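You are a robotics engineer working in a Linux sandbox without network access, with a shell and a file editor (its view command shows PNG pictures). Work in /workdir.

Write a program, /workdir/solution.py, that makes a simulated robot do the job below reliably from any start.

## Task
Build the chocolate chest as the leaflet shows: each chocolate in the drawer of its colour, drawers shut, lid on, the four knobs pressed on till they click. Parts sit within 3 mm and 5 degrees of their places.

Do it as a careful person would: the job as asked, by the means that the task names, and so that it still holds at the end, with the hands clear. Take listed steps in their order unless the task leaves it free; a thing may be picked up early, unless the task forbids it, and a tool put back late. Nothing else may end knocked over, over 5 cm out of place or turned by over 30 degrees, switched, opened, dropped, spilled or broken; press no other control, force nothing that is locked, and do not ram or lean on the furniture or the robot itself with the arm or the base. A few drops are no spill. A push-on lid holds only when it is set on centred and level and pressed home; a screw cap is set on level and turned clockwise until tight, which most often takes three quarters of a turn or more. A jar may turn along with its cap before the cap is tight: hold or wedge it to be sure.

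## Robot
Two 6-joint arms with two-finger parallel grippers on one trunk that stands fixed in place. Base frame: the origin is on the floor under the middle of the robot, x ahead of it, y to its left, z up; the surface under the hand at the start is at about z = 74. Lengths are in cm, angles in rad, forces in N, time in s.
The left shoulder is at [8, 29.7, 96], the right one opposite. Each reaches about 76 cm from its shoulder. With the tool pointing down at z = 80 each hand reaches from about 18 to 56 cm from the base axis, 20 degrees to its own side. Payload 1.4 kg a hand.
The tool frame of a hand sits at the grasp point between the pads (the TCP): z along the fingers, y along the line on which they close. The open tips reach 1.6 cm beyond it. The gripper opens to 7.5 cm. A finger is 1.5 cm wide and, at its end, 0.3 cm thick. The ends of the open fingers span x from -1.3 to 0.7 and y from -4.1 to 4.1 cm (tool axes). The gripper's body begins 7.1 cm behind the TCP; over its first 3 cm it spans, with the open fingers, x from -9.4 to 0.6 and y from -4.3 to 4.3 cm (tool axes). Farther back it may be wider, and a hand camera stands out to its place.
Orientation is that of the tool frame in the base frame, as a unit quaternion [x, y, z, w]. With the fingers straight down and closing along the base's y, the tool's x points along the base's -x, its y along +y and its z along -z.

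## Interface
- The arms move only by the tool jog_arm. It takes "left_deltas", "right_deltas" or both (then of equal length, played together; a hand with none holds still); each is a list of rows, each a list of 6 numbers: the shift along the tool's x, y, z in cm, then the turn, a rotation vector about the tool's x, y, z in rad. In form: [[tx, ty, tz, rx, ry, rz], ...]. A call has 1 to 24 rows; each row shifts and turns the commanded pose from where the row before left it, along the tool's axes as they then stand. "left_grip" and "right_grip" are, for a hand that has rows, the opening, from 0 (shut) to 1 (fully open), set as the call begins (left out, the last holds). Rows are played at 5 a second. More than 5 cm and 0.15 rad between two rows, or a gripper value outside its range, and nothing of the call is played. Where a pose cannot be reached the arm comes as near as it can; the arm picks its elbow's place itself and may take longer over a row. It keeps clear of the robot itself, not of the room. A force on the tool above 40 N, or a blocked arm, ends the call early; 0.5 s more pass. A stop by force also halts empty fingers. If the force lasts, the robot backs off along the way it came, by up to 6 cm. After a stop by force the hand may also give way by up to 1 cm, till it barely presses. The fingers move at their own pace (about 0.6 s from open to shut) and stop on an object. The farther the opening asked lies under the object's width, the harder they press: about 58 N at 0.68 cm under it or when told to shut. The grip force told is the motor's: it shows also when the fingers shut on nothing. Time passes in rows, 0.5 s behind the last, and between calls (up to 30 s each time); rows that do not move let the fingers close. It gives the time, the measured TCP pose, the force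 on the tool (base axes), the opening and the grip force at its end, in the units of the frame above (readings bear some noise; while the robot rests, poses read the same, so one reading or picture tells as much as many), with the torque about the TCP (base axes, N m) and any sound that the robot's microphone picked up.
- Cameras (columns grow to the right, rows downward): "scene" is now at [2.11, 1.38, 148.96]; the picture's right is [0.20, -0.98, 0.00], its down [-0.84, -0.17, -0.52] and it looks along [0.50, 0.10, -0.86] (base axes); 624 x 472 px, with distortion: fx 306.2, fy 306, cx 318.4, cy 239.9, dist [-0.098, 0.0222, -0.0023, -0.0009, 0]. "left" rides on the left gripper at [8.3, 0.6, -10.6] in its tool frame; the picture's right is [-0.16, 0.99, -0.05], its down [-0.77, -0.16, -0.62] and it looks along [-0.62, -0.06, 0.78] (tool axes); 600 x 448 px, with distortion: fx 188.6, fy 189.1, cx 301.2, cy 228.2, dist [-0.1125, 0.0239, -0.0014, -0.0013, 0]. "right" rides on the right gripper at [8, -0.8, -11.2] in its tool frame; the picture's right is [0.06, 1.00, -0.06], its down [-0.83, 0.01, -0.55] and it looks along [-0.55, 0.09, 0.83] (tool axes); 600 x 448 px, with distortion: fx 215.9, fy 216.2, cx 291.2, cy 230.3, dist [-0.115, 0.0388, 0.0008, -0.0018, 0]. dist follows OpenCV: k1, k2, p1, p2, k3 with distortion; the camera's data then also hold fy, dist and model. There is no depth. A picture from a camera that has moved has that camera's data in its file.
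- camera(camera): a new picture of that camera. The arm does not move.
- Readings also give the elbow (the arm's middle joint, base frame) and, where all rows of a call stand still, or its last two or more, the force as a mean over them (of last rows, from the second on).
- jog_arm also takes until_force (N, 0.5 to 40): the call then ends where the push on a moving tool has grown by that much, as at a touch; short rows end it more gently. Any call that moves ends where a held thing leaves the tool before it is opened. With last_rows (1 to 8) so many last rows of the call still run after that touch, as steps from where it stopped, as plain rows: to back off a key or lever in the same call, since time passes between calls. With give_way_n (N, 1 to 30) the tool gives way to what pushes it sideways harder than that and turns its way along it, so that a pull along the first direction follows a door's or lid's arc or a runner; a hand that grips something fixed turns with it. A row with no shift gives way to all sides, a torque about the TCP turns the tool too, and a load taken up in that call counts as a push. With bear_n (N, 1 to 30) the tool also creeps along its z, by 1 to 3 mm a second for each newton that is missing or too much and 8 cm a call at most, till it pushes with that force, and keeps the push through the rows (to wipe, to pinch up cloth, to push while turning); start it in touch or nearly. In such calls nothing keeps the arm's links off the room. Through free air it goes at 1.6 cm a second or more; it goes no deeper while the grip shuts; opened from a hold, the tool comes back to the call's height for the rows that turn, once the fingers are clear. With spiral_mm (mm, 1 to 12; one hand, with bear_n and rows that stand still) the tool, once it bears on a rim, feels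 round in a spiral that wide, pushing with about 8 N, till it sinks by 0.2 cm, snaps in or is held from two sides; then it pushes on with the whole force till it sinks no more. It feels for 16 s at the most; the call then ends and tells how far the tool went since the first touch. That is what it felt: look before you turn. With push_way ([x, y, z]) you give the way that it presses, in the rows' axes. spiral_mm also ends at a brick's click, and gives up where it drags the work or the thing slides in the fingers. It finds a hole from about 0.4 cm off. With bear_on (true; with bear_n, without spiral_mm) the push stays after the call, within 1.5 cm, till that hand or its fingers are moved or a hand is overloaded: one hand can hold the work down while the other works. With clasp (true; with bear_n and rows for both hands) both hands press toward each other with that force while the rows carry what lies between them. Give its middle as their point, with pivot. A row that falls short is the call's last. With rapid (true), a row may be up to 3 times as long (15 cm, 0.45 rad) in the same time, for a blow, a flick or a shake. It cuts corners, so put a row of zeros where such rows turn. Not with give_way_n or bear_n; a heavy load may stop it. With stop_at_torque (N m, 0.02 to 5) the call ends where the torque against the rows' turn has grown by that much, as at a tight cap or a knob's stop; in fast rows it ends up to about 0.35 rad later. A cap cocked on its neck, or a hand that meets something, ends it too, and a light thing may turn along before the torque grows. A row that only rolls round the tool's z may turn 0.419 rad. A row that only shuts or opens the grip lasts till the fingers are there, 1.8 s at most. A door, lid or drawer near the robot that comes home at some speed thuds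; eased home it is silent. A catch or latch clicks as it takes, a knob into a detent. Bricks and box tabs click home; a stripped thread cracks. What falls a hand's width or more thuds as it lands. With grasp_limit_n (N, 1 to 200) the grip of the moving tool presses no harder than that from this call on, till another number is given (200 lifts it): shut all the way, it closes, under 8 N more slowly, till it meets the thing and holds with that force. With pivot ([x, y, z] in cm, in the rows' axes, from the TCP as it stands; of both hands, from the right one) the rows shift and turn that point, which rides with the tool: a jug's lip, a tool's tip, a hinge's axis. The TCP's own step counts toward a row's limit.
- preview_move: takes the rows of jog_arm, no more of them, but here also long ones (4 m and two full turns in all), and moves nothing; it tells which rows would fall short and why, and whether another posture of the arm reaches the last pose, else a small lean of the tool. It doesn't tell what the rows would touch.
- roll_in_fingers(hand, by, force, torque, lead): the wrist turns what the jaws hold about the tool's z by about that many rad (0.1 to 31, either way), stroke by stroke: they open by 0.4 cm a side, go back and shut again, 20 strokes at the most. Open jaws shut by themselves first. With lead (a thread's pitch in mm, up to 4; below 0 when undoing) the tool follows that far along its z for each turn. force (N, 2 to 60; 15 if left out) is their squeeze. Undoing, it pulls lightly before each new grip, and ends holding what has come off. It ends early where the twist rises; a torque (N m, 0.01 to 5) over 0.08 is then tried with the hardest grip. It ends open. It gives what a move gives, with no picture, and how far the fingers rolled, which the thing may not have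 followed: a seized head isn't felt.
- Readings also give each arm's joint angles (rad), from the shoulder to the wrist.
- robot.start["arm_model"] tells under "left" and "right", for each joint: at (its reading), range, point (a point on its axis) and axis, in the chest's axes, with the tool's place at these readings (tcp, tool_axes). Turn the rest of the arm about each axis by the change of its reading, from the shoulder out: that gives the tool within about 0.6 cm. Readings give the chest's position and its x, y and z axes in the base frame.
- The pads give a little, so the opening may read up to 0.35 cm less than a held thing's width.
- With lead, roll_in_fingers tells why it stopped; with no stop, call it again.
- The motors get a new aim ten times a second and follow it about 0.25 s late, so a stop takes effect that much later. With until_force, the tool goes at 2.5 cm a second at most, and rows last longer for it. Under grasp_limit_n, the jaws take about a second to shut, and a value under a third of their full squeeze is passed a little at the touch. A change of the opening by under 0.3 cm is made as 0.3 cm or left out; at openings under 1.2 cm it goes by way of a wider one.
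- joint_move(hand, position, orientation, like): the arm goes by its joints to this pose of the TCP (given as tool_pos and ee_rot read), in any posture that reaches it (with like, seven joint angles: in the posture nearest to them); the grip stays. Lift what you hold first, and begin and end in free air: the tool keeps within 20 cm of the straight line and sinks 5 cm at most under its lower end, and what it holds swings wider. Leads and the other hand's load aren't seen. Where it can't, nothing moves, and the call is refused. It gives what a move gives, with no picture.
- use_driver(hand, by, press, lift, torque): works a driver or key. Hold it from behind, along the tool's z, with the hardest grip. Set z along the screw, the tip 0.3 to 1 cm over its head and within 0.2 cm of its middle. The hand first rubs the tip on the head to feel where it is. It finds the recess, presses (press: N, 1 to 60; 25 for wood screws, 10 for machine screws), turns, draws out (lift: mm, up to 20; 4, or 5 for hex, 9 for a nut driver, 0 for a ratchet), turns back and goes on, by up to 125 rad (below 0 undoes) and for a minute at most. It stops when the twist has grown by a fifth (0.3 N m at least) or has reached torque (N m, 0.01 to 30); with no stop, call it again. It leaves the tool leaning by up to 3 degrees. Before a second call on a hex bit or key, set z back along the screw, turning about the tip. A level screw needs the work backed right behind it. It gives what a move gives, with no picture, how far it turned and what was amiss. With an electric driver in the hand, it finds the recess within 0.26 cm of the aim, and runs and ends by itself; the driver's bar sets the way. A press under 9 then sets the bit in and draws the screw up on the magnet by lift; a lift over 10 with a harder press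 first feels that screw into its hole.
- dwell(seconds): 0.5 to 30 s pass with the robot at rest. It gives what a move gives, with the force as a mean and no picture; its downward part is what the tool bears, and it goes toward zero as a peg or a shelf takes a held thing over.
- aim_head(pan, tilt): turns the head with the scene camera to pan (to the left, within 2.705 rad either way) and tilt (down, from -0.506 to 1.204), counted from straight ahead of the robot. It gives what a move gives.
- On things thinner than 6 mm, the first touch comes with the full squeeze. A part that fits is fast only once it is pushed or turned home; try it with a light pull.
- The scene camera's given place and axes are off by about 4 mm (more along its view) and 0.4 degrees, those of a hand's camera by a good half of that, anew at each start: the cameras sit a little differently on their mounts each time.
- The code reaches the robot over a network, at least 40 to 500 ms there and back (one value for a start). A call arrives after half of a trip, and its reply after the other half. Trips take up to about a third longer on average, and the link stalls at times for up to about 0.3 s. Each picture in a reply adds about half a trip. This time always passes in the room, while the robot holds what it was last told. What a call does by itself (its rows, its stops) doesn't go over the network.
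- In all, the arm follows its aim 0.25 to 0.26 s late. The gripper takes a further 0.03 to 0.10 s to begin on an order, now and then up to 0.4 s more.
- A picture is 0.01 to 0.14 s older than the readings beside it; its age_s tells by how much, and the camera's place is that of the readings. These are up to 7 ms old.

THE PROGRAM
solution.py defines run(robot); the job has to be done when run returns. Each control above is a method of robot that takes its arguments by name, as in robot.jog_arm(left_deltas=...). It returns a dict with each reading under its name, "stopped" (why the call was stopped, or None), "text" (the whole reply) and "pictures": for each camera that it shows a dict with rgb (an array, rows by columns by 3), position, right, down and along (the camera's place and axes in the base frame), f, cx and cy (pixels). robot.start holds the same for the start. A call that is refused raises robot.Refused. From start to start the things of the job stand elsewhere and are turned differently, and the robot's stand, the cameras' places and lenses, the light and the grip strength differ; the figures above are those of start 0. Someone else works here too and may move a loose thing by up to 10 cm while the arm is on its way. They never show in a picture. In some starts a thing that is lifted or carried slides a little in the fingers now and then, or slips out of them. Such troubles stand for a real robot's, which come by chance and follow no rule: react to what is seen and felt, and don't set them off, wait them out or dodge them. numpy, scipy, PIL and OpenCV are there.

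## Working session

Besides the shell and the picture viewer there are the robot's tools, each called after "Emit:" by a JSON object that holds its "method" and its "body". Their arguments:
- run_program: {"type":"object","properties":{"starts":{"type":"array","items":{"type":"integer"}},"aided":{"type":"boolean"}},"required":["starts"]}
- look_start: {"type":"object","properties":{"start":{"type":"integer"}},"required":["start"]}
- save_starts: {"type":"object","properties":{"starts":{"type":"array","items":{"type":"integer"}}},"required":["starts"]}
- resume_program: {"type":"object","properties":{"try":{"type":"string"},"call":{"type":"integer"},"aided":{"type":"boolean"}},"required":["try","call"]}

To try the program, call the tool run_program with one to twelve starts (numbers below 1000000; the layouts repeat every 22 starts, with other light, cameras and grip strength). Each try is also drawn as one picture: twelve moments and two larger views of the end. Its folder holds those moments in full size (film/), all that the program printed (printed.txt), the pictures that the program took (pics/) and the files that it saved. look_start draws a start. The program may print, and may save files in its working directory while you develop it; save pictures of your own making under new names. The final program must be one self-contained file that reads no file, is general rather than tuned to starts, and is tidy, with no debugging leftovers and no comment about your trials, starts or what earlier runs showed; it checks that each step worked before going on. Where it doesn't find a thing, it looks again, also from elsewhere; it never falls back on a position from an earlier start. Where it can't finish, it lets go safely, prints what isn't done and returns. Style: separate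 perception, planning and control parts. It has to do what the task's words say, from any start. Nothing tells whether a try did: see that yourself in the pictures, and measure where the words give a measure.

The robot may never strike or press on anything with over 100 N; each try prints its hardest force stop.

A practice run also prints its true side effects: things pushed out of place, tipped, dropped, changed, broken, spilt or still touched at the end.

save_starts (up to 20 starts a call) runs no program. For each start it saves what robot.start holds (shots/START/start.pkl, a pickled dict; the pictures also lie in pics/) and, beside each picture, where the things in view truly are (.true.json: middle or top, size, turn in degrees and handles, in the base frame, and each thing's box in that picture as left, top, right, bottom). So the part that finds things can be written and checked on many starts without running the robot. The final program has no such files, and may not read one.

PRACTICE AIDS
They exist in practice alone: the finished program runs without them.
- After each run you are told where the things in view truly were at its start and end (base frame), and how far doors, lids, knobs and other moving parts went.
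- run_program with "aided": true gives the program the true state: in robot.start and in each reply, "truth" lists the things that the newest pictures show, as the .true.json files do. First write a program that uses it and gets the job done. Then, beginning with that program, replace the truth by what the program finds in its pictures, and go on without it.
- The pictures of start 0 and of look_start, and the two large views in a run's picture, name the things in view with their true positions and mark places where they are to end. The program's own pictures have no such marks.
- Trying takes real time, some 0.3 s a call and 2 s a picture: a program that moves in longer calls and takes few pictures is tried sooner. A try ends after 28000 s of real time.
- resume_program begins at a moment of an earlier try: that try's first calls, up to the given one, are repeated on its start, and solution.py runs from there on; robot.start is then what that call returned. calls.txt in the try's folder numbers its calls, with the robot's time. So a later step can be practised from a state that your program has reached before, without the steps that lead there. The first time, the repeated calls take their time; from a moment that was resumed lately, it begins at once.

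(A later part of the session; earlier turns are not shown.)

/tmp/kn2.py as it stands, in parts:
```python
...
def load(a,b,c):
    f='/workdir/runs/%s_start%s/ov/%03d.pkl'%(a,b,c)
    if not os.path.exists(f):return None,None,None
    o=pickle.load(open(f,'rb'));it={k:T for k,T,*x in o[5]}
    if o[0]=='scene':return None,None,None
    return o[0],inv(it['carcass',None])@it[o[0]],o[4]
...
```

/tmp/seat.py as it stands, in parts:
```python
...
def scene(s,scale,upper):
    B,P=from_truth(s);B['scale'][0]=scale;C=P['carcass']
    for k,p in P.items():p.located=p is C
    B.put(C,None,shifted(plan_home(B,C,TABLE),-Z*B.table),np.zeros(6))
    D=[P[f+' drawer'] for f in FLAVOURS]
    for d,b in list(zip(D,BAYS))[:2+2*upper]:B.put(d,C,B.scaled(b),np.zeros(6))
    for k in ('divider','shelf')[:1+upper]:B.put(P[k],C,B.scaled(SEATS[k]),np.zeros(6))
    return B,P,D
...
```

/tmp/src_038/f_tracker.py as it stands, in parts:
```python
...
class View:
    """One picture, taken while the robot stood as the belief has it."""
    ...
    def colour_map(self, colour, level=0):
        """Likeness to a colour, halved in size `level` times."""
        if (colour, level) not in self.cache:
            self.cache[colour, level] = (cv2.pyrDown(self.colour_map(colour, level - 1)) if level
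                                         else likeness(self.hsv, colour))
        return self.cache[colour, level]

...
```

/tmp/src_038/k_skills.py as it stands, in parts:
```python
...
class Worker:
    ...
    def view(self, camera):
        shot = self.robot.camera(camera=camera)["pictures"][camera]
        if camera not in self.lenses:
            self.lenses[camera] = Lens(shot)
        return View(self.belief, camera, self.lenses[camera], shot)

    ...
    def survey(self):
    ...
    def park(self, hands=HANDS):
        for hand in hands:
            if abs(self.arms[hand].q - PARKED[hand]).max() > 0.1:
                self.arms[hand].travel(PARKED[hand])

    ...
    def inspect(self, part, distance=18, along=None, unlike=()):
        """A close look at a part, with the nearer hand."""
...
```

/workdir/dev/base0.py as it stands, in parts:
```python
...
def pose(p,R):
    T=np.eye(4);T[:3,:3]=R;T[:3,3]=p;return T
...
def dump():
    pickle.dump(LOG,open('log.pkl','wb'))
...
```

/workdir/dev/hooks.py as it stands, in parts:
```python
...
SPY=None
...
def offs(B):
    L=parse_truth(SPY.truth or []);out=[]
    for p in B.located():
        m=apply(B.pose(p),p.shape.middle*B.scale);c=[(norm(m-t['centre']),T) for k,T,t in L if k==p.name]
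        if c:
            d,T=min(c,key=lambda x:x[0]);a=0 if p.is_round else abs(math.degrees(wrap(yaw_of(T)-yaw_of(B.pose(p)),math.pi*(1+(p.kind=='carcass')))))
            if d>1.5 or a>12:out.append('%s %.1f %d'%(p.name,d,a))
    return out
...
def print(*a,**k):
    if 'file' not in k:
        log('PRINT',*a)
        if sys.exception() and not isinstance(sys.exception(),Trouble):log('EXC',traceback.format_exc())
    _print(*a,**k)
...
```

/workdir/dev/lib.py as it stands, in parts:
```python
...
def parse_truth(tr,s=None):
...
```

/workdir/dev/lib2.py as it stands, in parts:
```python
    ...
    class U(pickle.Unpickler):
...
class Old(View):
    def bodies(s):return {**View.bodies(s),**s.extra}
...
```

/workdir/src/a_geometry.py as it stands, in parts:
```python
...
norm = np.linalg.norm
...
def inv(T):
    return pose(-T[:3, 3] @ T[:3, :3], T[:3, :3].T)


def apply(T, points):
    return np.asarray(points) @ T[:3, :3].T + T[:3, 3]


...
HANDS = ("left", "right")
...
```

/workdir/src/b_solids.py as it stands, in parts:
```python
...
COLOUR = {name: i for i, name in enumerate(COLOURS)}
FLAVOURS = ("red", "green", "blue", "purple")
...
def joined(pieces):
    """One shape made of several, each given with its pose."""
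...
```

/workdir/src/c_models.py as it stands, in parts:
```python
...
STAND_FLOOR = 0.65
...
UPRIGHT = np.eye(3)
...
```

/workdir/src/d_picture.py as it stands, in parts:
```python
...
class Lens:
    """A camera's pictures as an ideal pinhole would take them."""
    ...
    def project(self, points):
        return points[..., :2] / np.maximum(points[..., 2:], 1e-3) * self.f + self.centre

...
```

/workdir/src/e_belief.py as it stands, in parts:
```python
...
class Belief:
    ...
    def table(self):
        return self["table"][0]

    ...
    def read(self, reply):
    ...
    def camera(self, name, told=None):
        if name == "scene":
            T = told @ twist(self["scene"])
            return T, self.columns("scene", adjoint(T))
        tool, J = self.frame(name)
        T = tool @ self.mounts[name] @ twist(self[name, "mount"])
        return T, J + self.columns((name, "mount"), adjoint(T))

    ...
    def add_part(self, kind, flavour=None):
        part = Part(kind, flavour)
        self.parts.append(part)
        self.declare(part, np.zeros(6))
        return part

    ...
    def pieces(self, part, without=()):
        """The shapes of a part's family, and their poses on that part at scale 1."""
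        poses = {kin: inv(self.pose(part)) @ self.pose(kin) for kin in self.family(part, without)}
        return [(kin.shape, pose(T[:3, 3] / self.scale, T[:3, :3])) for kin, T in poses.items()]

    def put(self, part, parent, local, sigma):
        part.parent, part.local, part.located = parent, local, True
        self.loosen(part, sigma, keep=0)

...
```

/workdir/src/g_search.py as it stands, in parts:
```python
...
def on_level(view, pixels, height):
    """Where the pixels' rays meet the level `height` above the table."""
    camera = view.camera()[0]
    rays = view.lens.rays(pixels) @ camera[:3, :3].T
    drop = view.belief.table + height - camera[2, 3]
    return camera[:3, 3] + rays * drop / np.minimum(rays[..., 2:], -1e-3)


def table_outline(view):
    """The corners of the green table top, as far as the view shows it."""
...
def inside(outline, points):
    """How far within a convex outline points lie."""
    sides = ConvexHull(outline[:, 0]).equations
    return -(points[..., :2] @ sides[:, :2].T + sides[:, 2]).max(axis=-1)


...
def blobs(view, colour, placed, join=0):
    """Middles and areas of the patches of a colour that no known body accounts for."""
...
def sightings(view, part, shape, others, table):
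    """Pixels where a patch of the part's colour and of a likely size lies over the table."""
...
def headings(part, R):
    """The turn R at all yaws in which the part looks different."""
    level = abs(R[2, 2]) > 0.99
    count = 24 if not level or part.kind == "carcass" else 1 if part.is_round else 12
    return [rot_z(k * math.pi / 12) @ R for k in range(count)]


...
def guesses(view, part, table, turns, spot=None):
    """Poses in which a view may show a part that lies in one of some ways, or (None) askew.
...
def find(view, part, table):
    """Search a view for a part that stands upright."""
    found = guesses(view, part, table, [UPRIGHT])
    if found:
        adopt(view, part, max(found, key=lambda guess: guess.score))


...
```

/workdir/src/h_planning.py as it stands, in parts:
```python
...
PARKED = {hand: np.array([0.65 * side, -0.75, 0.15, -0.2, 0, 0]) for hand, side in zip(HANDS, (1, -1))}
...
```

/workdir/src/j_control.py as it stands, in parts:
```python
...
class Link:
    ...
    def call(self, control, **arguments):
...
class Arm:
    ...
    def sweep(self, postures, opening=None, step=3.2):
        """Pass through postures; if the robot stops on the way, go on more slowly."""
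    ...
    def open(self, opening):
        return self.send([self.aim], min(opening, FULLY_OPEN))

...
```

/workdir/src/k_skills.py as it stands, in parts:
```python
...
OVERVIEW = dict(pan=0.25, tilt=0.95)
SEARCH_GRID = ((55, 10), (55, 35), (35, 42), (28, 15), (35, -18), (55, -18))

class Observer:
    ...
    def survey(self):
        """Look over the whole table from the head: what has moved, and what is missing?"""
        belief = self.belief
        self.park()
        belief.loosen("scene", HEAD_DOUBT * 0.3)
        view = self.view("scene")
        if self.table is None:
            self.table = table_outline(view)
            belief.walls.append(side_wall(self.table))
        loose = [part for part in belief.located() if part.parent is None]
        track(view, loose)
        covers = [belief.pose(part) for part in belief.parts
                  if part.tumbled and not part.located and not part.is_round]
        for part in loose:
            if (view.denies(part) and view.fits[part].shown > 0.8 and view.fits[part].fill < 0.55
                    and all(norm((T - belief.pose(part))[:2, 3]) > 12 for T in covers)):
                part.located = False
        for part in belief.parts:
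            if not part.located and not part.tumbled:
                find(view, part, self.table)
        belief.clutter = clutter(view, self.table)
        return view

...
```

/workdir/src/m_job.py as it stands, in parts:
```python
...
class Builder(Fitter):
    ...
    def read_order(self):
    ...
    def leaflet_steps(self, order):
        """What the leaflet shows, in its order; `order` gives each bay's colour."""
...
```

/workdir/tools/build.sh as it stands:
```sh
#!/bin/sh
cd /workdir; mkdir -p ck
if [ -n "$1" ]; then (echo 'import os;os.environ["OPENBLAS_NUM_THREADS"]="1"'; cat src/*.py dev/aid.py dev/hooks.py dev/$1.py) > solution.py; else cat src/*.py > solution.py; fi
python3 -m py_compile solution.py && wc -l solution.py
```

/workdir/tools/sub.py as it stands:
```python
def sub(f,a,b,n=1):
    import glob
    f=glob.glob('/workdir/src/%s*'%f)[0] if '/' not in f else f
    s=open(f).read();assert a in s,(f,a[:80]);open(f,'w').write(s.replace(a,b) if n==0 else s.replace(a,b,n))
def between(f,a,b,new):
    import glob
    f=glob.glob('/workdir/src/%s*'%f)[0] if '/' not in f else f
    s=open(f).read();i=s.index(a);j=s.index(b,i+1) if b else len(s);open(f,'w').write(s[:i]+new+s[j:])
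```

```bash
cd /workdir && cat src/g_search.py; sed -n 58,68p runs/105_start1088/log.txt
```

```text
# =============================================================================
# Perception 4: finding parts anywhere on the table, and reading the leaflet
# =============================================================================

def resting(shape, R, scale):
    """The pose over the table's origin in which the shape, turned by R, just touches it."""
    middle = R @ shape.middle * scale
    lowest = (shape.skin @ R[2]).min() * scale if R[2, 2] < 0.9999 else 0
    return pose((-middle[0], -middle[1], -lowest), R)


def come_to_rest(belief, part, T):
    """The pose on the table into which a part settles when it is let go at T."""
    face = max([UPRIGHT, *TIPPED[part.kind], *(R @ rot_z(math.pi) for R in TIPPED[part.kind])],
               key=lambda R: R[2] @ T[2, :3])[2]
    up = T[:3, :3] @ face
    R = rot_exp(unit(np.cross(up, Z)) * math.acos(min(up[2], 1.0))) @ T[:3, :3]
    middle = apply(T, part.shape.middle * belief.scale)
    return shifted(resting(part.shape, R, belief.scale), (*middle[:2], belief.table))


def on_level(view, pixels, height):
    """Where the pixels' rays meet the level `height` above the table."""
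    camera = view.camera()[0]
    rays = view.lens.rays(pixels) @ camera[:3, :3].T
    drop = view.belief.table + height - camera[2, 3]
    return camera[:3, 3] + rays * drop / np.minimum(rays[..., 2:], -1e-3)


def table_outline(view):
    """The corners of the green table top, as far as the view shows it."""
    green = view.colour_map(COLOUR["table"], 1) * view.lens.valid[::2, ::2] > 0.6
    green = cv2.morphologyEx(green.astype("u1"), cv2.MORPH_OPEN, np.ones((3, 3), "u1"))
    brightness = view.hsv[::2, ::2, 2]
    green &= brightness > 0.55 * (brightness * green).sum() / (green.sum() + 1)
    _, labels, stats, _ = cv2.connectedComponentsWithStats(green)
    areas = stats[1:, cv2.CC_STAT_AREA]
    large = np.isin(labels, 1 + np.nonzero(areas > areas.sum() / 20)[0])
    spots = on_level(view, np.argwhere(large)[:, ::-1] * 2, 0)[:, :2]
    spots = np.vstack([spots[norm(spots - WORK_AREA.mean(axis=0), axis=1) < 70], WORK_AREA])
    return cv2.convexHull(spots.astype("f4"))


def side_wall(outline):
    """The plane, facing the robot, of the wall along the table's left edge."""
    edges = (outline - np.roll(outline, 1, axis=0))[:, 0]
    sideways = max((rot_z(yaw)[:, 1] for yaw in np.linspace(-0.45, 0.45, 91)),
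                   key=lambda way: norm(edges, axis=1) @ np.exp(-(unit(edges) @ way[:2] / 0.04) ** 2))
    return np.append(-sideways, (outline @ sideways[:2]).max() - 1.0)


def inside(outline, points):
    """How far within a convex outline points lie."""
    sides = ConvexHull(outline[:, 0]).equations
    return -(points[..., :2] @ sides[:, :2].T + sides[:, 2]).max(axis=-1)


def clutter(view, table):
    """Points of the table that are taken up by things that do not belong to the job."""
    spots = np.mgrid[20:75:1.5, -45:70:1.5, 0:1].T[0] + Z * view.belief.table
    pixels = view.lens.project(apply(inv(view.camera()[0]), spots))
    shown = view.stage(list(view.bodies().values())).cast(pixels.reshape(-1, 2))[1]
    taken = ((shown < 0).reshape(spots.shape[:2]) & (inside(table, spots) > 0)
             & (lookup(view.colour_map(COLOUR["table"]), pixels) < 0.2))
    return spots[cv2.morphologyEx(taken.astype("u1"), cv2.MORPH_OPEN, np.ones((3, 3), "u1")) > 0, :2]


def blobs(view, colour, placed, join=0):
    """Middles and areas of the patches of a colour that no known body accounts for."""
    known = np.zeros(view.image.shape[:2], "u1")
    for shape, T, scale in placed:
        for piece in shape.solids:
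            if piece.colour == colour or piece.colour >= COLOUR["wood"]:
                corners = apply(T, piece.corners * scale)
                if (corners[:, 2] > NEAR).sum() > 2:
                    pixels = view.lens.project(corners[corners[:, 2] > NEAR])
                    cv2.fillConvexPoly(known, cv2.convexHull(pixels.round().astype("i4")), 1)
    mask = (view.colour_map(colour) > 0.5) & view.lens.valid
    mask = (mask & (cv2.dilate(known, np.ones((3, 3), "u1")) == 0)).astype("u1")
    mask = cv2.morphologyEx(mask, cv2.MORPH_CLOSE if join > 0 else cv2.MORPH_OPEN,
                            np.ones((abs(join) + 1,) * 2, "u1"))
    _, _, stats, middles = cv2.connectedComponentsWithStats(mask)
    return middles[1:], stats[1:, cv2.CC_STAT_AREA]


def match_shapes(view, shape, colour, others, poses, middle):
    """Slide the shape at each pose over the picture; gives overlaps and poses."""
    lens, back, scale = view.lens, inv(view.camera()[0]), view.belief.scale
    centre, depth = lens.project(apply(back, middle)), apply(back, middle)[2]
    corners = np.vstack([apply(back @ T, shape.boxes.reshape(-1, 3) * scale) for T in poses])
    if corners[:, 2].min() < NEAR:
        return []
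    step = max(abs(lens.project(corners) - centre).max() / 13, 0.4)
    level = int(np.clip(math.log2(step) + 0.3, 0, 4))
    window, patch = (centre + np.mgrid[-n:n + 1, -n:n + 1].T * step for n in (27, 17))
    near = [b for b in others if may_hide((shape, back @ poses[0], 2 * scale), b)]
    stage = view.stage(near or others[:1])
    distance, shown = (a.reshape(55, 55) for a in stage.cast(window.reshape(-1, 2))[:2])
    open_view = ((distance > depth) & lookup(lens.valid, window)).astype("f4")
    bare = open_view * (shown < 0)
    mat = bare * sample(view.colour_map(COLOUR["table"], level), window / 2 ** level)
    charts, found = {}, []

    def overlap(chart, mask):
        return cv2.matchTemplate(chart, mask.astype("f4"), cv2.TM_CCORR)

    for T in poses:
        model = view.stage([(shape, back @ T, scale)])
        colours = model.colours[model.cast(patch.reshape(-1, 2))[1]].reshape(35, 35)
        weights = np.where(colours == COLOUR["table"], 0, TELLING[colours])
        hits = 0
        for c in {colour, *np.unique(colours[weights > 0])}:
            if c not in charts:
                charts[c] = (sample(view.colour_map(c, level), window / 2 ** level) * open_view
                             * (stage.colours[shown] != c))
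            hits = hits + overlap(charts[c], weights * (colours == c))
        body = (colours != COLOUR["table"]).astype("u1")
        rim = (cv2.dilate(body, np.ones((9, 9), "u1")) - body) * TELLING[colour]
        score = hits / (overlap(0.3 + 0.7 * open_view, weights) + overlap(charts[colour], rim) + 1)
        score *= overlap(mat, rim) >= 0.25 * overlap(bare, rim) - 4
        _, best, _, place = cv2.minMaxLoc(score)
        spot = on_level(view, centre + (np.array(place) - 10) * step, middle[2] - view.belief.table)
        found.append((best, shifted(T, spot - middle)))
    return found


def sightings(view, part, shape, others, table):
    """Pixels where a patch of the part's colour and of a likely size lies over the table."""
    corners = shape.boxes[shape.colours == part.colour].reshape(-1, 3)
    size = np.prod(np.ptp(corners, axis=0).clip(1.5) * view.belief.scale) ** (1 / 3)
    join = {"carcass": 6, "lid": 6, "shelf": -3}.get(part.kind, 0)
    for pixel, area in zip(*blobs(view, part.colour, others, join)):
        spot = on_level(view, pixel, shape.middle[2])
        share = area / (size * view.lens.f / apply(inv(view.camera()[0]), spot)[2]) ** 2
        if area >= 6 and 0.1 < share < 6 and inside(table, spot) > -1:
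            yield pixel


def headings(part, R):
    """The turn R at all yaws in which the part looks different."""
    level = abs(R[2, 2]) > 0.99
    count = 24 if not level or part.kind == "carcass" else 1 if part.is_round else 12
    return [rot_z(k * math.pi / 12) @ R for k in range(count)]


def levels_under(view, pixel, others):
    """Heights of what a thing that is seen at a pixel may lie on: the table, or other parts."""
    pixels, camera = pixel + np.mgrid[-6:7:6, -6:7:6].reshape(2, -1).T, view.camera()[0]
    depth, shown, normals = view.stage(others).cast(pixels)
    heights = apply(camera, view.lens.rays(pixels) * depth[:, None])[:, 2] - view.belief.table
    return {0.0, *heights[(shown >= 0) & (normals @ camera[2, :3] > 0.99) & (heights < 12)].round(1)}


def sign_of_foot(view, part, T):
    """From -1 to 1: whether a round part at T (in the camera's frame) shows its foot, if it should.

    A knob has its dark socket there, and a chocolate is evenly lit.
    """
    angles = np.arange(12) * math.pi / 6
    rings = np.c_[np.cos(angles), np.sin(angles), 0 * angles] * np.c_[[0.1, 0.35, 0.62, 0.8]][..., None]
    pixels = view.lens.project(apply(T, rings * part.shape.high[0] * view.belief.scale))
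    light = np.log(sample(view.hsv, pixels)[..., 2] + 10)
    if part.kind == "knob":
        sign = ramp(np.median(light[2]) - light[0].min(), 0.1, 0.4)
    else:
        sign = ramp(light.std(), 0.12, 0.04)
    return (2 * sign - 1) * ramp(unit(T[:3, 3]) @ T[:3, 2], 0.3, 0.6)


Guess = namedtuple("Guess", "score merit pose askew")
FOOT_WEIGHT = {"knob": 0.3, "chocolate": 0.12}


def weigh(view, part, shape, others, T, overlap, askew):
    """Fit a shape from the pose T on. Unless askew, it keeps its height and its side up."""
    belief, back = view.belief, inv(view.camera()[0])
    doubt = [0.9, 0.9, 0.9, 0.18, 0.18, 0.18] if askew else [0.6, 0.6, 0.3, 0.01, 0.01, 0.12]
    loose = np.vstack([adjoint(back @ pose(apply(T, shape.middle))) * doubt, np.zeros(6)])
    spread = loose @ loose.T + np.diag([0] * 6 + [belief.cov[0, 0]])
    fit = Fit(view, (shape, back @ T, belief.scale), others, spread)
    found = inv(back) @ fit.placed()[1]
    if not askew:
        pixel = view.lens.project(apply(back, found[:3, 3]))
        found = pose(on_level(view, pixel, T[2, 3] - belief.table),
                     rot_z(yaw_of(found @ inv(T))) @ T[:3, :3])
    hint = FOOT_WEIGHT[part.kind] * sign_of_foot(view, part, fit.placed()[1]) if part.is_round else 0
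    return Guess(fit.merit + overlap / 2 + hint, fit.merit, found, askew)


def guesses(view, part, table, turns, spot=None):
    """Poses in which a view may show a part that lies in one of some ways, or (None) askew.

    With a spot, only the patches nearest to it are tried.
    """
    belief, scale, shape = view.belief, view.belief.scale, joined(view.belief.pieces(part))
    others = [body for thing, body in view.bodies().items() if thing not in belief.family(part)]
    groups = ([headings(part, R) for R in turns] if turns
              else Rotation.random(1200, random_state=0).as_matrix().reshape(4, -1, 3, 3))
    pixels, matches = list(sightings(view, part, shape, others, table)), []
    each, in_all = (24, 40) if part.is_round else (6, 8 * len(turns)) if turns else (15, 60)
    if spot is not None:
        expected = view.lens.project(apply(inv(view.camera()[0]), spot))
        pixels = sorted(pixels, key=lambda pixel: norm(pixel - expected))[:1 if part.located else 3]
    for pixel, group in itertools.product(pixels, groups):
        rise = np.mean([apply(resting(shape, R, scale), shape.middle * scale)[2] for R in group[:20]])
        levels = levels_under(view, pixel, others) if turns else (0.5, 3.5, 7)
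        for level in levels if part.tumbled else [0]:
            middle = on_level(view, pixel, level + rise)
            poses = [pose(middle - R @ shape.middle * scale, R) for R in group]
            found = match_shapes(view, shape, part.colour, others, poses, middle)
            matches += sorted(found, key=lambda match: -match[0])[:each]
    matches = sorted(matches, key=lambda match: -match[0])[:in_all]
    if part.located and matches and not turns:
        matches.append((matches[0][0], belief.pose(part)))
    least_overlap = 0.33 if view.name == "scene" and part.kind == "knob" else 0.45
    weighed = [weigh(view, part, shape, others, T, overlap, not turns)
               for overlap, T in matches if overlap > least_overlap]
    return [guess for guess in weighed if guess.merit
            and (spot is None or norm(guess.pose[:3, 3] - spot) < (12 if part.located else 30))]


def half_turns(belief, plate, T):
    """The four poses in which a plate takes up the same room as at T."""
    middle = pose(plate.shape.middle * belief.scale)
    return [T @ middle @ pose(R=R) @ inv(middle)
            for R in (UPRIGHT, rot_x(math.pi), rot_y(math.pi), rot_z(math.pi))]


def adopt(view, part, guess):
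    T, askew = guess.pose, guess.askew
    if part.kind == "divider":
        T = max(half_turns(view.belief, part, T), key=lambda U: U[2, 2])
        askew = askew or T[2, 2] > 0.5
    sigma = ANY_WAY * 0.6 if askew else ON_TABLE * 0.8
    view.belief.put(part, None, shifted(T, -Z * view.belief.table), sigma)
    part.facing = 0.0
    track_part(view, part, 0.0)


def find(view, part, table):
    """Search a view for a part that stands upright."""
    found = guesses(view, part, table, [UPRIGHT])
    if found:
        adopt(view, part, max(found, key=lambda guess: guess.score))


def is_alike(part, T, U):
    """Whether two poses of a part are about the same, as far as its outline tells."""
    _, along, up = np.sum(T[:3, :3] * U[:3, :3], axis=0)
    return (norm(apply(T, part.shape.middle) - apply(U, part.shape.middle)) < 1.2
            and (abs(up) if part.kind == "divider" else up) > 0.92
            and (part.is_round or abs(along) > 0.95))


def gap_to_others(belief, part, T, shrink=0.0):
    """The distance, up to 1 cm, from a part at T that is made smaller by `shrink` to the others."""
    scale = belief.scale * (1 - shrink / part.shape.radius)
    body = part.shape, T @ pose(part.shape.middle * (belief.scale - scale)), scale
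    return min(gap_between(body, (p.shape, belief.pose(p), belief.scale), 1.0)
               for p in belief.located() if p.root() is not part)


def make_out(view, part, table, spot=None):
    """Search a close view for a part that may lie in any way, near a spot or its known place.

    Plain ways get the preference, and so do those that the last views have shown, too.
    """
    def rank(guess):
        earlier = [max([1.3] + [old.score for old in olds if is_alike(part, old.pose, guess.pose)])
                   for olds in part.glimpses]
        plain = (0.1 if part.tumbled else 0.3) * (tilt_of(guess.pose) < 0.1) - 0.2 * guess.askew
        overlaps = gap_to_others(belief, part, guess.pose, 0.8) < -0.05
        far = max(0, norm(apply(guess.pose, part.shape.middle) - spot) - 5)
        return np.mean([guess.score, *earlier]) + plain - 0.4 * overlaps - 0.04 * far

    belief = view.belief
    if spot is None:
        spot = apply(belief.pose(part), part.shape.middle)
    found = guesses(view, part, table, [UPRIGHT, *TIPPED[part.kind]], spot)
    if part.tumbled and not part.is_round and all(guess.merit < 1.6 for guess in found):
        found += [guess for guess in guesses(view, part, table, None, spot)
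                  if guess.merit > 1.3 and gap_to_others(belief, part, guess.pose) < 0.8]
        if part.located and view.confirms(part):
            found.append(Guess(view.fits[part].merit + 0.4, 0, belief.pose(part), True))
    if found:
        best, part.glimpses = max(found, key=rank), [found, *part.glimpses[:4]]
        if not (part.located and view.confirms(part) and is_alike(part, belief.pose(part), best.pose)):
            adopt(view, part, best)
    return part.located and view.confirms(part)


def spot_in_drawer(view, part, drawer):
    """Where in an open drawer a patch like a small part stands out; None if nowhere."""
    placed, lens = view.bodies(), view.lens
    placed.pop(part, None)
    spots = np.mgrid[-2.2:2.3:0.2, -2.8:2.9:0.2, 1.7:2].reshape(3, -1).T
    points = apply(placed[drawer][1], spots * view.belief.scale)
    depth = view.stage(list(placed.values())).cast(lens.project(points))[0]
    seen = lens.sees(points) & (depth > points[:, 2])
    hsv = lookup(view.hsv, lens.project(points[seen]))
    vivid, choices = likeness(hsv, part.colour) * vividness(hsv), [(0.14, None)]
    for spot in spots[::3]:
        apart = norm(spots[seen] - spot, axis=1) / part.shape.high[0]
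        patch, rest = vivid[apart < 0.7], vivid[apart > 1.25]
        if len(patch) > 25 * part.shape.high[0] ** 2 and len(rest) > 120:
            choices.append((patch.mean() - np.percentile(rest, 80), spot))
    return max(choices, key=lambda choice: choice[0])[1]


def find_in_drawers(view, part):
    """Whether a small part is seen to have fallen into a drawer."""
    for drawer in view.belief.located():
        if part.is_round and drawer.kind == "drawer" and view.confirms(drawer.root()):
            spot = spot_in_drawer(view, part, drawer)
            if spot is not None:
                view.belief.put(part, drawer, pose(spot - part.shape.middle), ANY_WAY * 0.3)
                return True
    return False


# Where each bay's colour is printed, in cm to the right and up: the drawer in its panel, in that
# panel's list of parts, and its chocolate in the next panel's list.
LEAFLET_MARKS = ([(0, 0), (6.2, 5.4), (16.6, 5.4)], [(2.2, -1.0), (3.4, 5.4), (13.8, 5.4)],
                 [(-10.7, -7.6), (-4.1, -3.7), (6.3, -3.8)], [(-8.5, -8.5), (-6.9, -3.7), (3.5, -3.8)])


def read_leaflet(view):
    """How well each order of the colours over the bays fits the leaflet, from 0 to 1."""
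    back, density = inv(view.camera()[0]), 2.5
    across, up = np.meshgrid(np.arange(-42, 42, 1 / density), np.arange(0, 45, 1 / density))
    points = np.dstack([across, up, 0 * up])
    votes = dict.fromkeys(itertools.permutations(FLAVOURS), 0.0)
    for distance, yaw in itertools.product((70, 77, 84, 91), np.linspace(-0.4, 0.4, 9)):
        sheet = pose((distance, 15, view.belief.table), rot_z(yaw) @ rot_y(0.4) @ np.c_[-Y, Z, -X])
        flat = sample(view.image, view.lens.project(apply(back @ sheet, points)))
        hsv = to_hsv(flat / cv2.medianBlur(flat.clip(1, 255).astype("u1"), 25) * 160)
        bays = [{} for _ in BAYS]
        for flavour in FLAVOURS:
            chart = cv2.dilate(cv2.blur(likeness(hsv, COLOUR[flavour]), (3, 3)), None) + 0.05
            for bay, marks in zip(bays, LEAFLET_MARKS):
                bay[flavour] = np.prod([np.roll(chart, (-round(y * density), -round(x * density)),
                                                (0, 1)) for x, y in marks], axis=0)
        for a, b, c, d in votes:
            upper_row = cv2.dilate(bays[2][c] * bays[3][d], None, iterations=3)
            fit = float((bays[0][a] * bays[1][b] * upper_row).max()) ** (1 / 12)
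            votes[a, b, c, d] = max(votes[a, b, c, d], fit)
    return votes
    pixels, matches = list(sightings(view, part, shape, others, table)), []
                      ~~~~^^^^^^^^^^^^^^^^^^^^^^^^^^^^^^^^^^^^^^^^^^^^^
  File "solution.py", line 1375, in sightings
    size = np.prod(np.ptp(corners, axis=0).clip(1.5) * view.belief.scale) ** (1 / 3)
                   ~~~~~~^^^^^^^^^^^^^^^^^
    return _methods._ptp(a, axis=axis, out=out, **kwargs)
           ~~~~~~~~~~~~~^^^^^^^^^^^^^^^^^^^^^^^^^^^^^^^^^
    umr_maximum(a, axis, None, out, keepdims),
    ~~~~~~~~~~~^^^^^^^^^^^^^^^^^^^^^^^^^^^^^^
```

```bash
cd /workdir && cat > dev/x20.py <<'E'
def experiment(job,name):
    for hand in HANDS:job.arms[hand].sweep([PARKED[hand]])
    job.steps=job.leaflet_steps(job.read_order())
    job.park();shot=job.link.call("camera",camera="scene")
    pickle.dump((SPY.start,SPY.last,shot),open('first.pkl','wb'))
    job.survey();print('missing',[p.name for p in job.belief.parts if not p.located],offs(job.belief))
E
tools/build.sh x20; ls dev; head -30 /tmp/ls.py
```

```text
3473 solution.py
aid.py
armerr.py
ba.py
base0.py
best.py
cols.py
cols2.py
e1.py
e2.py
e3.py
e4.py
e5.py
fine.py
fing.py
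fitlib.py
hooks.py
kin0.py
leaf.py
lib.py
lib2.py
pmodels.py
replay.py
t1.py
t2.py
tsurvey.py
x1.py
x10.py
x11.py
x12.py
x13.py
x14.py
x15.py
x16.py
x17.py
x18.py
x19.py
x2.py
x20.py
x3.py
x4.py
x5.py
x6.py
x7.py
x8.py
x9.py
import glob,re,sys
kind=sys.argv[1];first={'knob':0.85,'drawer':0.5,'chocolate':3.4,'lid':1.8,'shelf':5.55,'divider':4.1}[kind]
for f in sorted(glob.glob('runs/%s/log.txt'%sys.argv[2])):
    out=[];k=0;g=''
    for l in open(f):
        m=re.search(r'PICK (\w+ )?%s (\w+) \w+ \[[^\]]*\] (-?\d+)'%kind,l)
        if m:k=0;g='|'+m.group(2)[0]+m.group(3)
        m=re.search(r'STEER (\w+ )?%s \[([^\]]*)\] (True|False) \[([^\]]*)\]'%kind,l)
        if m:
            y,z=map(float,m.group(2).split());e=list(map(float,m.group(4).split()))
            if abs(z-first)<0.01:out+=[g]*bool(g)+['%.1f'%(e[0]+0.4*(0,1,-1,2,-2)[k%5])];k+=1;n=0;g=''
            n+=1
            if m.group(3)=='False':out[-1]+='x%d'%n
    if out:print(f.split('/')[1].replace('_start',' '),*out,end=' ;; ')
```

Emit:
{"method": "run_program", "body": {"starts": [1088], "aided": true}}

```text
start 1088: the program ran to its end; ended at 12 s after 9 calls; force stops 0; side effects: none; picture: runs/106_start1088/film.png
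truly, at the start (base frame, cm): chest carcass middle [57.0, 9.8, 78.2], turned 129.0 degrees; gold divider middle [52.1, 54.7, 75.9], turned 5.0 degrees; white shelf insert middle [42.2, 55.9, 75.5], turned 37.0 degrees; gold bow lid middle [51.9, -12.9, 75.2], turned -80.0 degrees; blue paper drawer middle [57.8, 35.1, 75.2], turned 62.0 degrees; blue foil chocolate middle [31.6, -3.9, 74.7], turned -35.0 degrees; green paper drawer middle [37.8, 41.3, 75.2], turned 115.0 degrees; green foil chocolate middle [70.2, -1.1, 74.7], turned -95.0 degrees; purple paper drawer middle [62.8, 26.6, 75.2], turned -92.0 degrees; purple foil chocolate middle [45.4, 6.5, 74.7], turned 160.0 degrees; red paper drawer middle [49.5, 25.0, 75.2], turned -90.0 degrees; red foil chocolate middle [60.0, -8.8, 74.7], turned 101.0 degrees; gold drawer knob middle [32.1, -7.8, 74.5], turned 1.0 degrees; gold drawer knob middle [34.8, 28.6, 74.5], turned -85.0 degrees; gold drawer knob middle [33.2, 23.1, 74.5], turned 38.0 degrees; gold drawer knob middle [60.3, -25.1, 74.5], turned -59.0 degrees
truly, at the end (base frame, cm): chest carcass middle [57.0, 9.8, 78.2], turned 129.0 degrees; gold divider middle [52.1, 54.7, 75.9], turned 5.0 degrees; white shelf insert middle [42.2, 55.9, 75.5], turned 37.0 degrees; gold bow lid middle [51.9, -12.9, 75.2], turned -80.0 degrees; blue paper drawer middle [57.8, 35.1, 75.2], turned 62.0 degrees; blue foil chocolate middle [31.6, -3.9, 74.7], turned -35.0 degrees; green paper drawer middle [37.8, 41.3, 75.2], turned 115.0 degrees; green foil chocolate middle [70.2, -1.1, 74.7], turned -95.0 degrees; purple paper drawer middle [62.8, 26.6, 75.2], turned -92.0 degrees; purple foil chocolate middle [45.4, 6.5, 74.7], turned 160.0 degrees; red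 paper drawer middle [49.5, 25.0, 75.2], turned -90.0 degrees; red foil chocolate middle [60.0, -8.8, 74.7], turned 101.0 degrees; gold drawer knob middle [32.1, -7.8, 74.5], turned 1.0 degrees; gold drawer knob middle [34.8, 28.6, 74.5], turned -85.0 degrees; gold drawer knob middle [33.2, 23.1, 74.5], turned 38.0 degrees; gold drawer knob middle [60.3, -25.1, 74.5], turned -59.0 degrees
missing ['stand'] []
cpu 3 calls 9
```

```bash
cd /workdir && cat dev/lib2.py | head -20; grep -n -B1 -A10 '^def stand_solids' src/c_models.py; sed -n '/^class Part/,/^class /p' src/e_belief.py | head -50; cat > /tmp/st.py <<'E'
exec(open('/workdir/dev/lib2.py').read())
start,last,shot=pickle.load(open('/workdir/runs/106_start1088/first.pkl','rb'))
B=Belief(start);B.read(last);s=shot['pictures']['scene'];L=Lens(s);v=View(B,'scene',L,s)
px=L.project(apply(inv(v.camera()[0]),np.array([52.1,54.7,75.9])));print(px,L.size)
x,y=px.astype(int)
im=np.clip(v.image,0,255).astype('u1')[y-45:y+45,max(x-45,0):x+45,::-1]
ms=[(v.colour_map(COLOUR[c])*255).astype('u1')[y-45:y+45,max(x-45,0):x+45] for c in ('gold','wood')]
out=np.hstack([im]+[np.dstack([m]*3) for m in ms]);cv2.imwrite('/tmp/ov.png',cv2.resize(out,None,fx=4,fy=4,interpolation=cv2.INTER_NEAREST))
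E
python3 /tmp/st.py
```

```text
import os
os.environ['OPENBLAS_NUM_THREADS']='1'
import pickle,glob,json,time,sys
for f in sorted(glob.glob('/workdir/src/*.py')): exec(compile(open(f).read(),f,'exec'))
exec(compile(open('/workdir/dev/aid.py').read(),'/workdir/dev/aid.py','exec'))
def from_truth(s):
    st=pickle.load(open('/workdir/shots/%d/start.pkl'%s,'rb'));B=Belief(st);seen=[];P={}
    tr=[]
    for f in sorted(glob.glob('/workdir/shots/%d/pics/*.true.json'%s)):
        t=json.load(open(f));tr+=t.get('things',t) if isinstance(t,dict) else t
    B['scale'][0]=truth_scale(tr);L=parse_truth(tr);B['table'][0]=np.median([T[2,3] for k,T,t in L])
    for k,T,t in L:
        if (k,t['centre']) in seen:continue
        seen.append((k,t['centre']));p=B.add_part(*k.split()[::-1]);P[k if k!='knob' else 'knob%d'%sum(a=='knob' for a,_ in seen)]=p
        T=T.copy();T[2,3]=STAND_FLOOR*(k=='divider');B.put(p,None,T,np.zeros(6))
        if k=='divider':P['stand']=B.add_part('stand');B.put(P['stand'],None,shifted(T,-Z*STAND_FLOOR),np.zeros(6))
    for h in HANDS:B.arms[h].q=PARKED[h]
    return B,P
TABLE=np.array([[16,-42],[95,-42],[95,75],[16,75]],'f4')
def load_ck(run,name):
45-
46:def stand_solids():
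47-    return [box("wood", (-2.0, 2.0), (-4.5, 4.5), (MAT, STAND_FLOOR)),
48-            box("wood", (-0.5, -0.2), (-3.8, 3.8), (STAND_FLOOR, 1.8), traced=False),
49-            box("wood", (0.2, 0.5), (-3.8, 3.8), (STAND_FLOOR, 1.8), traced=False)]
50-
51-
52-@lru_cache(maxsize=None)
53-def shape_of(kind, flavour=None):
54-    if kind == "drawer":
55-        return Shape(drawer_solids(flavour))
56-    if kind == "chocolate":
class Part:
    """A thing on the table (parent None), in a hand (parent is its name) or on another part.

    `tumbled`: it may lie on any face. `fast`: it has clicked on. `haunt`: a seat (parent, pose)
    in which to look for it first if it is lost. `glimpses`: how it seemed to lie in the last views.
    """

    def __init__(self, kind, flavour=None):
        self.kind, self.flavour = kind, flavour
        self.name = f"{flavour} {kind}" if flavour else kind
        self.shape = shape_of(kind, flavour)
        self.colour = COLOUR[flavour or MAIN_COLOUR.get(kind, "gold")]
        self.is_round = kind in ("chocolate", "knob")
        self.parent, self.local = None, np.eye(4)
        self.located, self.facing = False, 0.0
        self.tumbled, self.fast, self.haunt, self.glimpses = False, False, None, []

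    def lineage(self):
        """The part, the part that it sits in, and so on."""
        return [self, *(self.parent.lineage() if isinstance(self.parent, Part) else ())]

    def root(self):
        return self.lineage()[-1]


def nudged(T, d):
    """T shifted and turned about its own origin, along the axes that it is given in."""
    return pose(T[:3, 3] + d[:3], rot_exp(d[3:]) @ T[:3, :3])


class Belief:
[241.95 237.65] (684, 532)
```

View /tmp/ov.png

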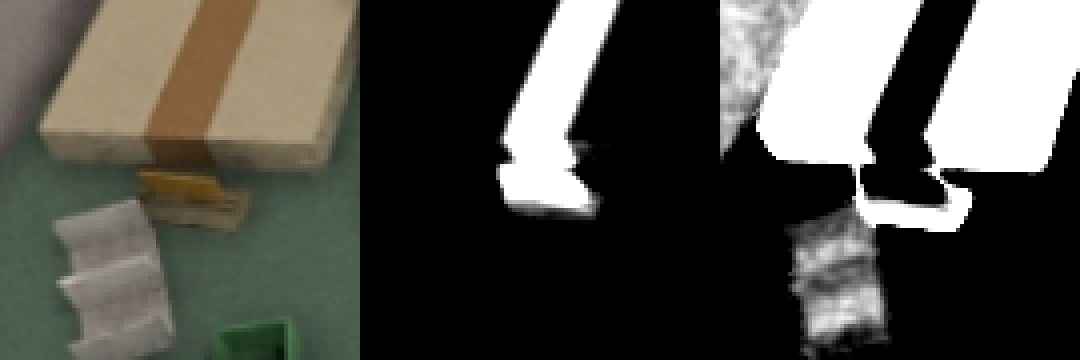

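```bash
cd /workdir && cat dev/tsurvey.py; ls shots | wc -l; grep -n 'blobs(' src/*.py; cp -r src /tmp/src_105
```

```text
exec(open('/workdir/dev/lib2.py').read())
ims=[]
for n in sys.argv[1:]:
    d='shots/'+n;start=pickle.load(open(d+'/start.pkl','rb'));t0=time.time()
    B=Belief(start);shot=start['pictures']['scene'];v=View(B,'scene',Lens(shot),shot);tab=table_outline(v)
    j=json.load(open(glob.glob(d+'/pics/*scene.true.json')[0]));tr=parse_truth(j if isinstance(j,list) else j['things'])
    for k in ['carcass','lid','shelf']+['drawer '+f for f in FLAVOURS]+['divider']+['chocolate '+f for f in FLAVOURS]+['knob']*4:
        p=B.add_part(*k.split());find(v,p,tab,height=0.65*(k=='divider'))
    out=[];used=set()
    for p in B.located():
        T=B.pose(p);c=[(norm(T[:2,3]-U[:2,3]),i) for i,(k,U,_) in enumerate(tr) if k==p.name]
        if not c or min(c)[0]>2.5:out.append('FALSE %s %s'%(p.name,T[:2,3].round()));continue
        i=min(c)[1];used.add(i);e=wrap(yaw_of(T)-yaw_of(tr[i][1]),2*np.pi if p.kind=='carcass' else np.pi)
        if not p.is_round and abs(e)>0.08:out.append('YAW %s %.2f'%(p.name,e))
    for i,(k,U,_) in enumerate(tr):
        if i not in used:
            f=Fit(v,(shape_of(*k.split()[::-1]),inv(v.camera()[0])@U,B.scale),list(v.bodies().values()),np.eye(7)*1e-12)
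            if f.shown>0.5:out.append('miss %s %.1f %.0f'%(k,f.shown,inside(tab,U[:3,3])))
    vo=sorted(read_leaflet(v).items(),key=lambda a:-a[1])[:2]
    lab=' '.join(''.join(c[0] for c in o)+'%.2f'%s for o,s in vo)
    print(n,'%.0fs'%(time.time()-t0),len(used),'z%.1f s%.3f'%(B.table-tr[0][1][2,3],B.scale-truth_scale([t for *_,t in tr])),lab,out)
    c=v.lens.project(apply(inv(v.camera()[0]),[80,12,92]));im=cv2.resize(cv2.getRectSubPix(v.image.clip(0,255).astype('u1'),(190,110),tuple(c))[...,::-1],None,fx=2,fy=2,interpolation=cv2.INTER_CUBIC);cv2.putText(im,n+' '+lab,(3,14),0,.55,(0,255,255),1);ims.append(im)
grid(ims,5,'tmp/m.png')
96
src/g_search.py:70:def blobs(view, colour, placed, join=0):
src/g_search.py:134:    for pixel, area in zip(*blobs(view, part.colour, others, join)):
```

```bash
cd /workdir && python3 - <<'E'
exec(open('tools/sub.py').read())
sub('g','''    """Middles and areas of the patches of a colour that no known body accounts for."""''','''    """The pixels of each patch of a colour that no known body accounts for."""''')
sub('g','''    _, _, stats, middles = cv2.connectedComponentsWithStats(mask)
    return middles[1:], stats[1:, cv2.CC_STAT_AREA]
''','''    count, labels, stats, _ = cv2.connectedComponentsWithStats(mask)
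    pixels, labels = np.argwhere(mask)[:, ::-1], labels[mask > 0]
    return [pixels[labels == k] for k in range(1, count) if stats[k, cv2.CC_STAT_AREA] >= 6]
''')
between('g','def sightings(','def headings(','''def sightings(view, part, shape, others, table):
    """Pixels where a patch of the part's colour and of a likely size lies over the table.

    Gold card runs together with brown tape, so a patch that is too long for it is cut up.
    """
    corners = shape.boxes[shape.colours == part.colour].reshape(-1, 3)
    size = np.prod(np.ptp(corners, axis=0).clip(1.5) * view.belief.scale) ** (1 / 3)
    join = {"carcass": 6, "lid": 6, "shelf": -3}.get(part.kind, 0)
    patches = blobs(view, part.colour, others, join)
    while patches:
        patch = patches.pop()
        spot = on_level(view, patch.mean(axis=0), shape.middle[2])
        zoom = view.lens.f / apply(inv(view.camera()[0]), spot)[2]
        if len(patch) < 0.1 * (size * zoom) ** 2 or inside(table, spot) < -1:
            continue
        if len(patch) < 6 * (size * zoom) ** 2:
            yield patch.mean(axis=0)
        along = patch[:, np.ptp(patch, axis=0).argmax()]
        if part.kind in ("stand", "divider") and np.ptp(along) > 2.2 * shape.radius * zoom:
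            patches += np.array_split(patch[along.argsort()], 2)


''')
sub('k','SEARCH_GRID = ((55, 10), (55, 35), (35, 42), (28, 15), (35, -18), (55, -18))','SEARCH_GRID = ((55, 10), (55, 35), (50, 55), (32, 48), (28, 15), (35, -18), (55, -18))')
sub('k','''            if not part.located and not part.tumbled:
                find(view, part, self.table)''','''            is_empty_stand = part is self.stand and self.divider.parent is not part
            if not (part.located or part.tumbled or is_empty_stand):
                find(view, part, self.table)''')
E
cat > /tmp/st2.py <<'E'
exec(open('/workdir/dev/lib2.py').read())
def one(n,B,v,tr):
    t0=time.time();tab=table_outline(v);out=[]
    for k in ['carcass','lid','shelf']+['drawer '+f for f in FLAVOURS]:
        p=B.add_part(*k.split());find(v,p,tab)
    t1=time.time()
    for i in range(2):
        s,d=B.add_part('stand'),B.add_part('divider');B.put(d,s,pose(Z*STAND_FLOOR),np.zeros(6))
        g=guesses(v,s,tab,[UPRIGHT]);find(v,s,tab)
        if s.located:out.append((round(float(min([norm(B.pose(s)[:2,3]-U[:2,3]) for k,U,_ in tr if k=='divider']+[99])),1),round(float(max(x.score for x in g)),2)))
    print(n,*out,end='; ',flush=True)
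if sys.argv[1]=='0':
    start,last,shot=pickle.load(open('/workdir/runs/106_start1088/first.pkl','rb'))
    B=Belief(start);B.read(last);s=shot['pictures']['scene'];one('1088',B,View(B,'scene',Lens(s),s),parse_truth(shot['truth']))
for n in sorted(os.listdir('shots'),key=int)[int(sys.argv[1])::2]:
    d='shots/'+n;start=pickle.load(open(d+'/start.pkl','rb'))
    B=Belief(start);shot=start['pictures']['scene']
    j=json.load(open(glob.glob(d+'/pics/*scene.true.json')[0]));one(n,B,View(B,'scene',Lens(shot),shot),parse_truth(j if isinstance(j,list) else j['things']))
E
(python3 /tmp/st2.py 0 > /tmp/o0 2>&1 & python3 /tmp/st2.py 1 > /tmp/o1 2>&1; wait); cat /tmp/o0; echo; cat /tmp/o1
```

```text
1088; 0; 2; 4; 6 (0.5, 2.12); 8 (1.4, 2.17); 10; 12; 14; 16; 18; 20; 22; 24; 26; 42; 45; 47; 49; 51; 53; 55; 62; 70; 76; 86 (0.1, 1.77); 95; 99 (2.6, 2.06); 114; 130; 143 (0.2, 1.89); 165; 187; 209; 231; 300; 302; 304; 306; 404 (0.8, 2.0); 1000; 1002 (0.4, 2.16); 1004; 1006; 1008; 1010; 1012 (1.1, 2.04); 1014 (2.7, 1.94); 1016; 
1; 3; 5; 7; 9; 11; 13; 15; 17; 19; 21; 23; 25; 33 (0.3, 1.99); 44 (0.7, 2.23); 46 (1.0, 2.21); 48; 50 (0.7, 2.14); 52 (0.5, 2.24); 54; 61 (0.6, 2.13); 64; 73; 77; 92; 98; 108; 121; 136; 152; 174; 196; 218; 240; 301 (0.6, 2.16); 303 (1.5, 2.2); 305; 307; 417; 1001; 1003; 1005 (0.9, 2.1); 1007; 1009; 1011; 1013; 1015; 1017; 
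```

```bash
cd /workdir && cat > /tmp/st3.py <<'E'
exec(open('/workdir/dev/lib2.py').read())
start,last,shot=pickle.load(open('/workdir/runs/106_start1088/first.pkl','rb'))
B=Belief(start);B.read(last);s=shot['pictures']['scene'];v=View(B,'scene',Lens(s),s);tab=table_outline(v)
for k in ['carcass','lid','shelf']+['drawer '+f for f in FLAVOURS]:
    p=B.add_part(*k.split());find(v,p,tab)
s,d=B.add_part('stand'),B.add_part('divider');B.put(d,s,pose(Z*STAND_FLOOR),np.zeros(6))
sh=joined(B.pieces(s));oth=list(v.bodies().values());print(sh.radius)
for p in blobs(v,s.colour,oth):
    if norm(p.mean(0)-(242,237))<40:sp=on_level(v,p.mean(0),2);print(len(p),p.mean(0),np.ptp(p,axis=0),v.lens.f/apply(inv(v.camera()[0]),sp)[2],inside(tab,sp))
print([x.round() for x in sightings(v,s,sh,oth,tab)])
_m=match_shapes
def match_shapes(*a):
    r=_m(*a);print(a[-1].round(),max([x[0] for x in r]+[0]));return r
print([(g.score,g.merit) for g in guesses(v,s,tab,[UPRIGHT])])
E
python3 /tmp/st3.py
```

```text
5.31241270703655
1195 [247.91 208.25] [38 76] 2.77544530028212 -2.9581358802926303
[array([421., 342.]), array([313., 312.]), array([297., 303.]), array([488., 269.]), array([341., 209.]), array([382., 208.]), array([341., 199.]), array([463., 235.]), array([461., 203.]), array([462., 211.]), array([460., 194.])]
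[31. -8. 76.] 0.1256515085697174
[32. 23. 76.] 0.22879081964492798
[34. 28. 76.] 0.2198261171579361
[ 59. -24.  76.] 0.15989786386489868
[73. 26. 76.] 0.5394211411476135
[77. 12. 76.] 0.42475706338882446
[77. 28. 76.] 0.5123283863067627
[ 71. -17.  76.] 0.35596010088920593
[ 86. -15.  76.] 0.0
[ 82. -16.  76.] 0.0
[ 91. -15.  76.] 0.0
[]
```

```bash
cd /workdir && python3 - <<'E'
exec(open('tools/sub.py').read())
between('g','''        if len(patch) < 0.1 * (size''','def headings(','''        within, along = inside(table, spot), patch[:, np.ptp(patch, axis=0).argmax()]
        if within > -1 and 0.1 < len(patch) / (size * zoom) ** 2 < 6:
            yield patch.mean(axis=0)
        if within > -25 and part.kind in ("stand", "divider") and np.ptp(along) > 2 * shape.radius * zoom:
            patches += np.array_split(patch[along.argsort()], 3)


''')
E
python3 /tmp/st3.py | tail -22;(python3 /tmp/st2.py 0 > /tmp/o0 2>&1 & python3 /tmp/st2.py 1 > /tmp/o1 2>&1; wait); cat /tmp/o0 /tmp/o1 | tr ';' '\n' | grep '(' | tr '\n' ';'; awk 'length>105' src/*.py
```

```text
5.31241270703655
1195 [247.91 208.25] [38 76] 2.77544530028212 -2.9581358802926303
[array([421., 342.]), array([313., 312.]), array([297., 303.]), array([488., 269.]), array([341., 209.]), array([382., 208.]), array([341., 199.]), array([463., 240.]), array([462., 219.]), array([461., 197.]), array([241., 233.])]
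[31. -8. 76.] 0.1256515085697174
[32. 23. 76.] 0.22879081964492798
[34. 28. 76.] 0.2198261171579361
[ 59. -24.  76.] 0.15989786386489868
[73. 26. 76.] 0.5394211411476135
[77. 12. 76.] 0.42475706338882446
[77. 28. 76.] 0.5123283863067627
[ 69. -17.  76.] 0.3615708351135254
[ 78. -16.  76.] 0.0
[ 90. -15.  76.] 0.0
[54. 56. 76.] 0.590940535068512
[(np.float64(1.77406909406568), np.float64(1.478598826531424)), (np.float64(1.804973655903059), np.float64(1.5383337080118236)), (np.float64(1.7463538917493073), np.float64(1.4800363751839845)), (np.float64(1.544760321523576), np.float64(1.3164940823573161))]
1088 (1.1, 1.8); 6 (0.5, 2.12); 8 (1.4, 2.17); 76 (0.6, 1.77); 86 (0.1, 1.77); 99 (2.6, 2.06); 143 (0.2, 1.89); 404 (0.8, 2.0); 1000 (0.8, 1.87); 1002 (0.4, 2.16); 1012 (1.1, 2.04); 1014 (2.7, 1.94); 33 (0.3, 1.99); 44 (0.7, 2.23); 46 (1.0, 2.21); 50 (0.7, 2.14); 52 (0.5, 2.24); 61 (0.6, 2.13); 98 (0.2, 1.94); 301 (0.6, 2.16); 303 (1.5, 2.2); 1005 (0.9, 2.1);        if within > -25 and part.kind in ("stand", "divider") and np.ptp(along) > 2 * shape.radius * zoom:
        views = (self.inspect(self.stand, along=way) for way in self.belief.pose(self.stand)[:3, 1::-1].T)
```

```bash
cd /workdir && python3 - <<'E'
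exec(open('tools/sub.py').read())
sub('g','''        if within > -25 and part.kind in ("stand", "divider") and np.ptp(along) > 2 * shape.radius * zoom:''','''        if within > -25 and is_gold_card and np.ptp(along) > 2 * shape.radius * zoom:''')
sub('g','''    patches = blobs(view, part.colour, others, join)
''','''    patches, is_gold_card = blobs(view, part.colour, others, join), part.kind in ("stand", "divider")
''')
sub('k','''        views = (self.inspect(self.stand, along=way) for way in self.belief.pose(self.stand)[:3, 1::-1].T)
''','''        sides = self.belief.pose(self.stand)[:3, 1::-1].T
        views = (self.inspect(self.stand, along=side) for side in sides)
''')
E
awk 'length>105' src/*.py; tools/build.sh x3
```

```text
3488 solution.py
```

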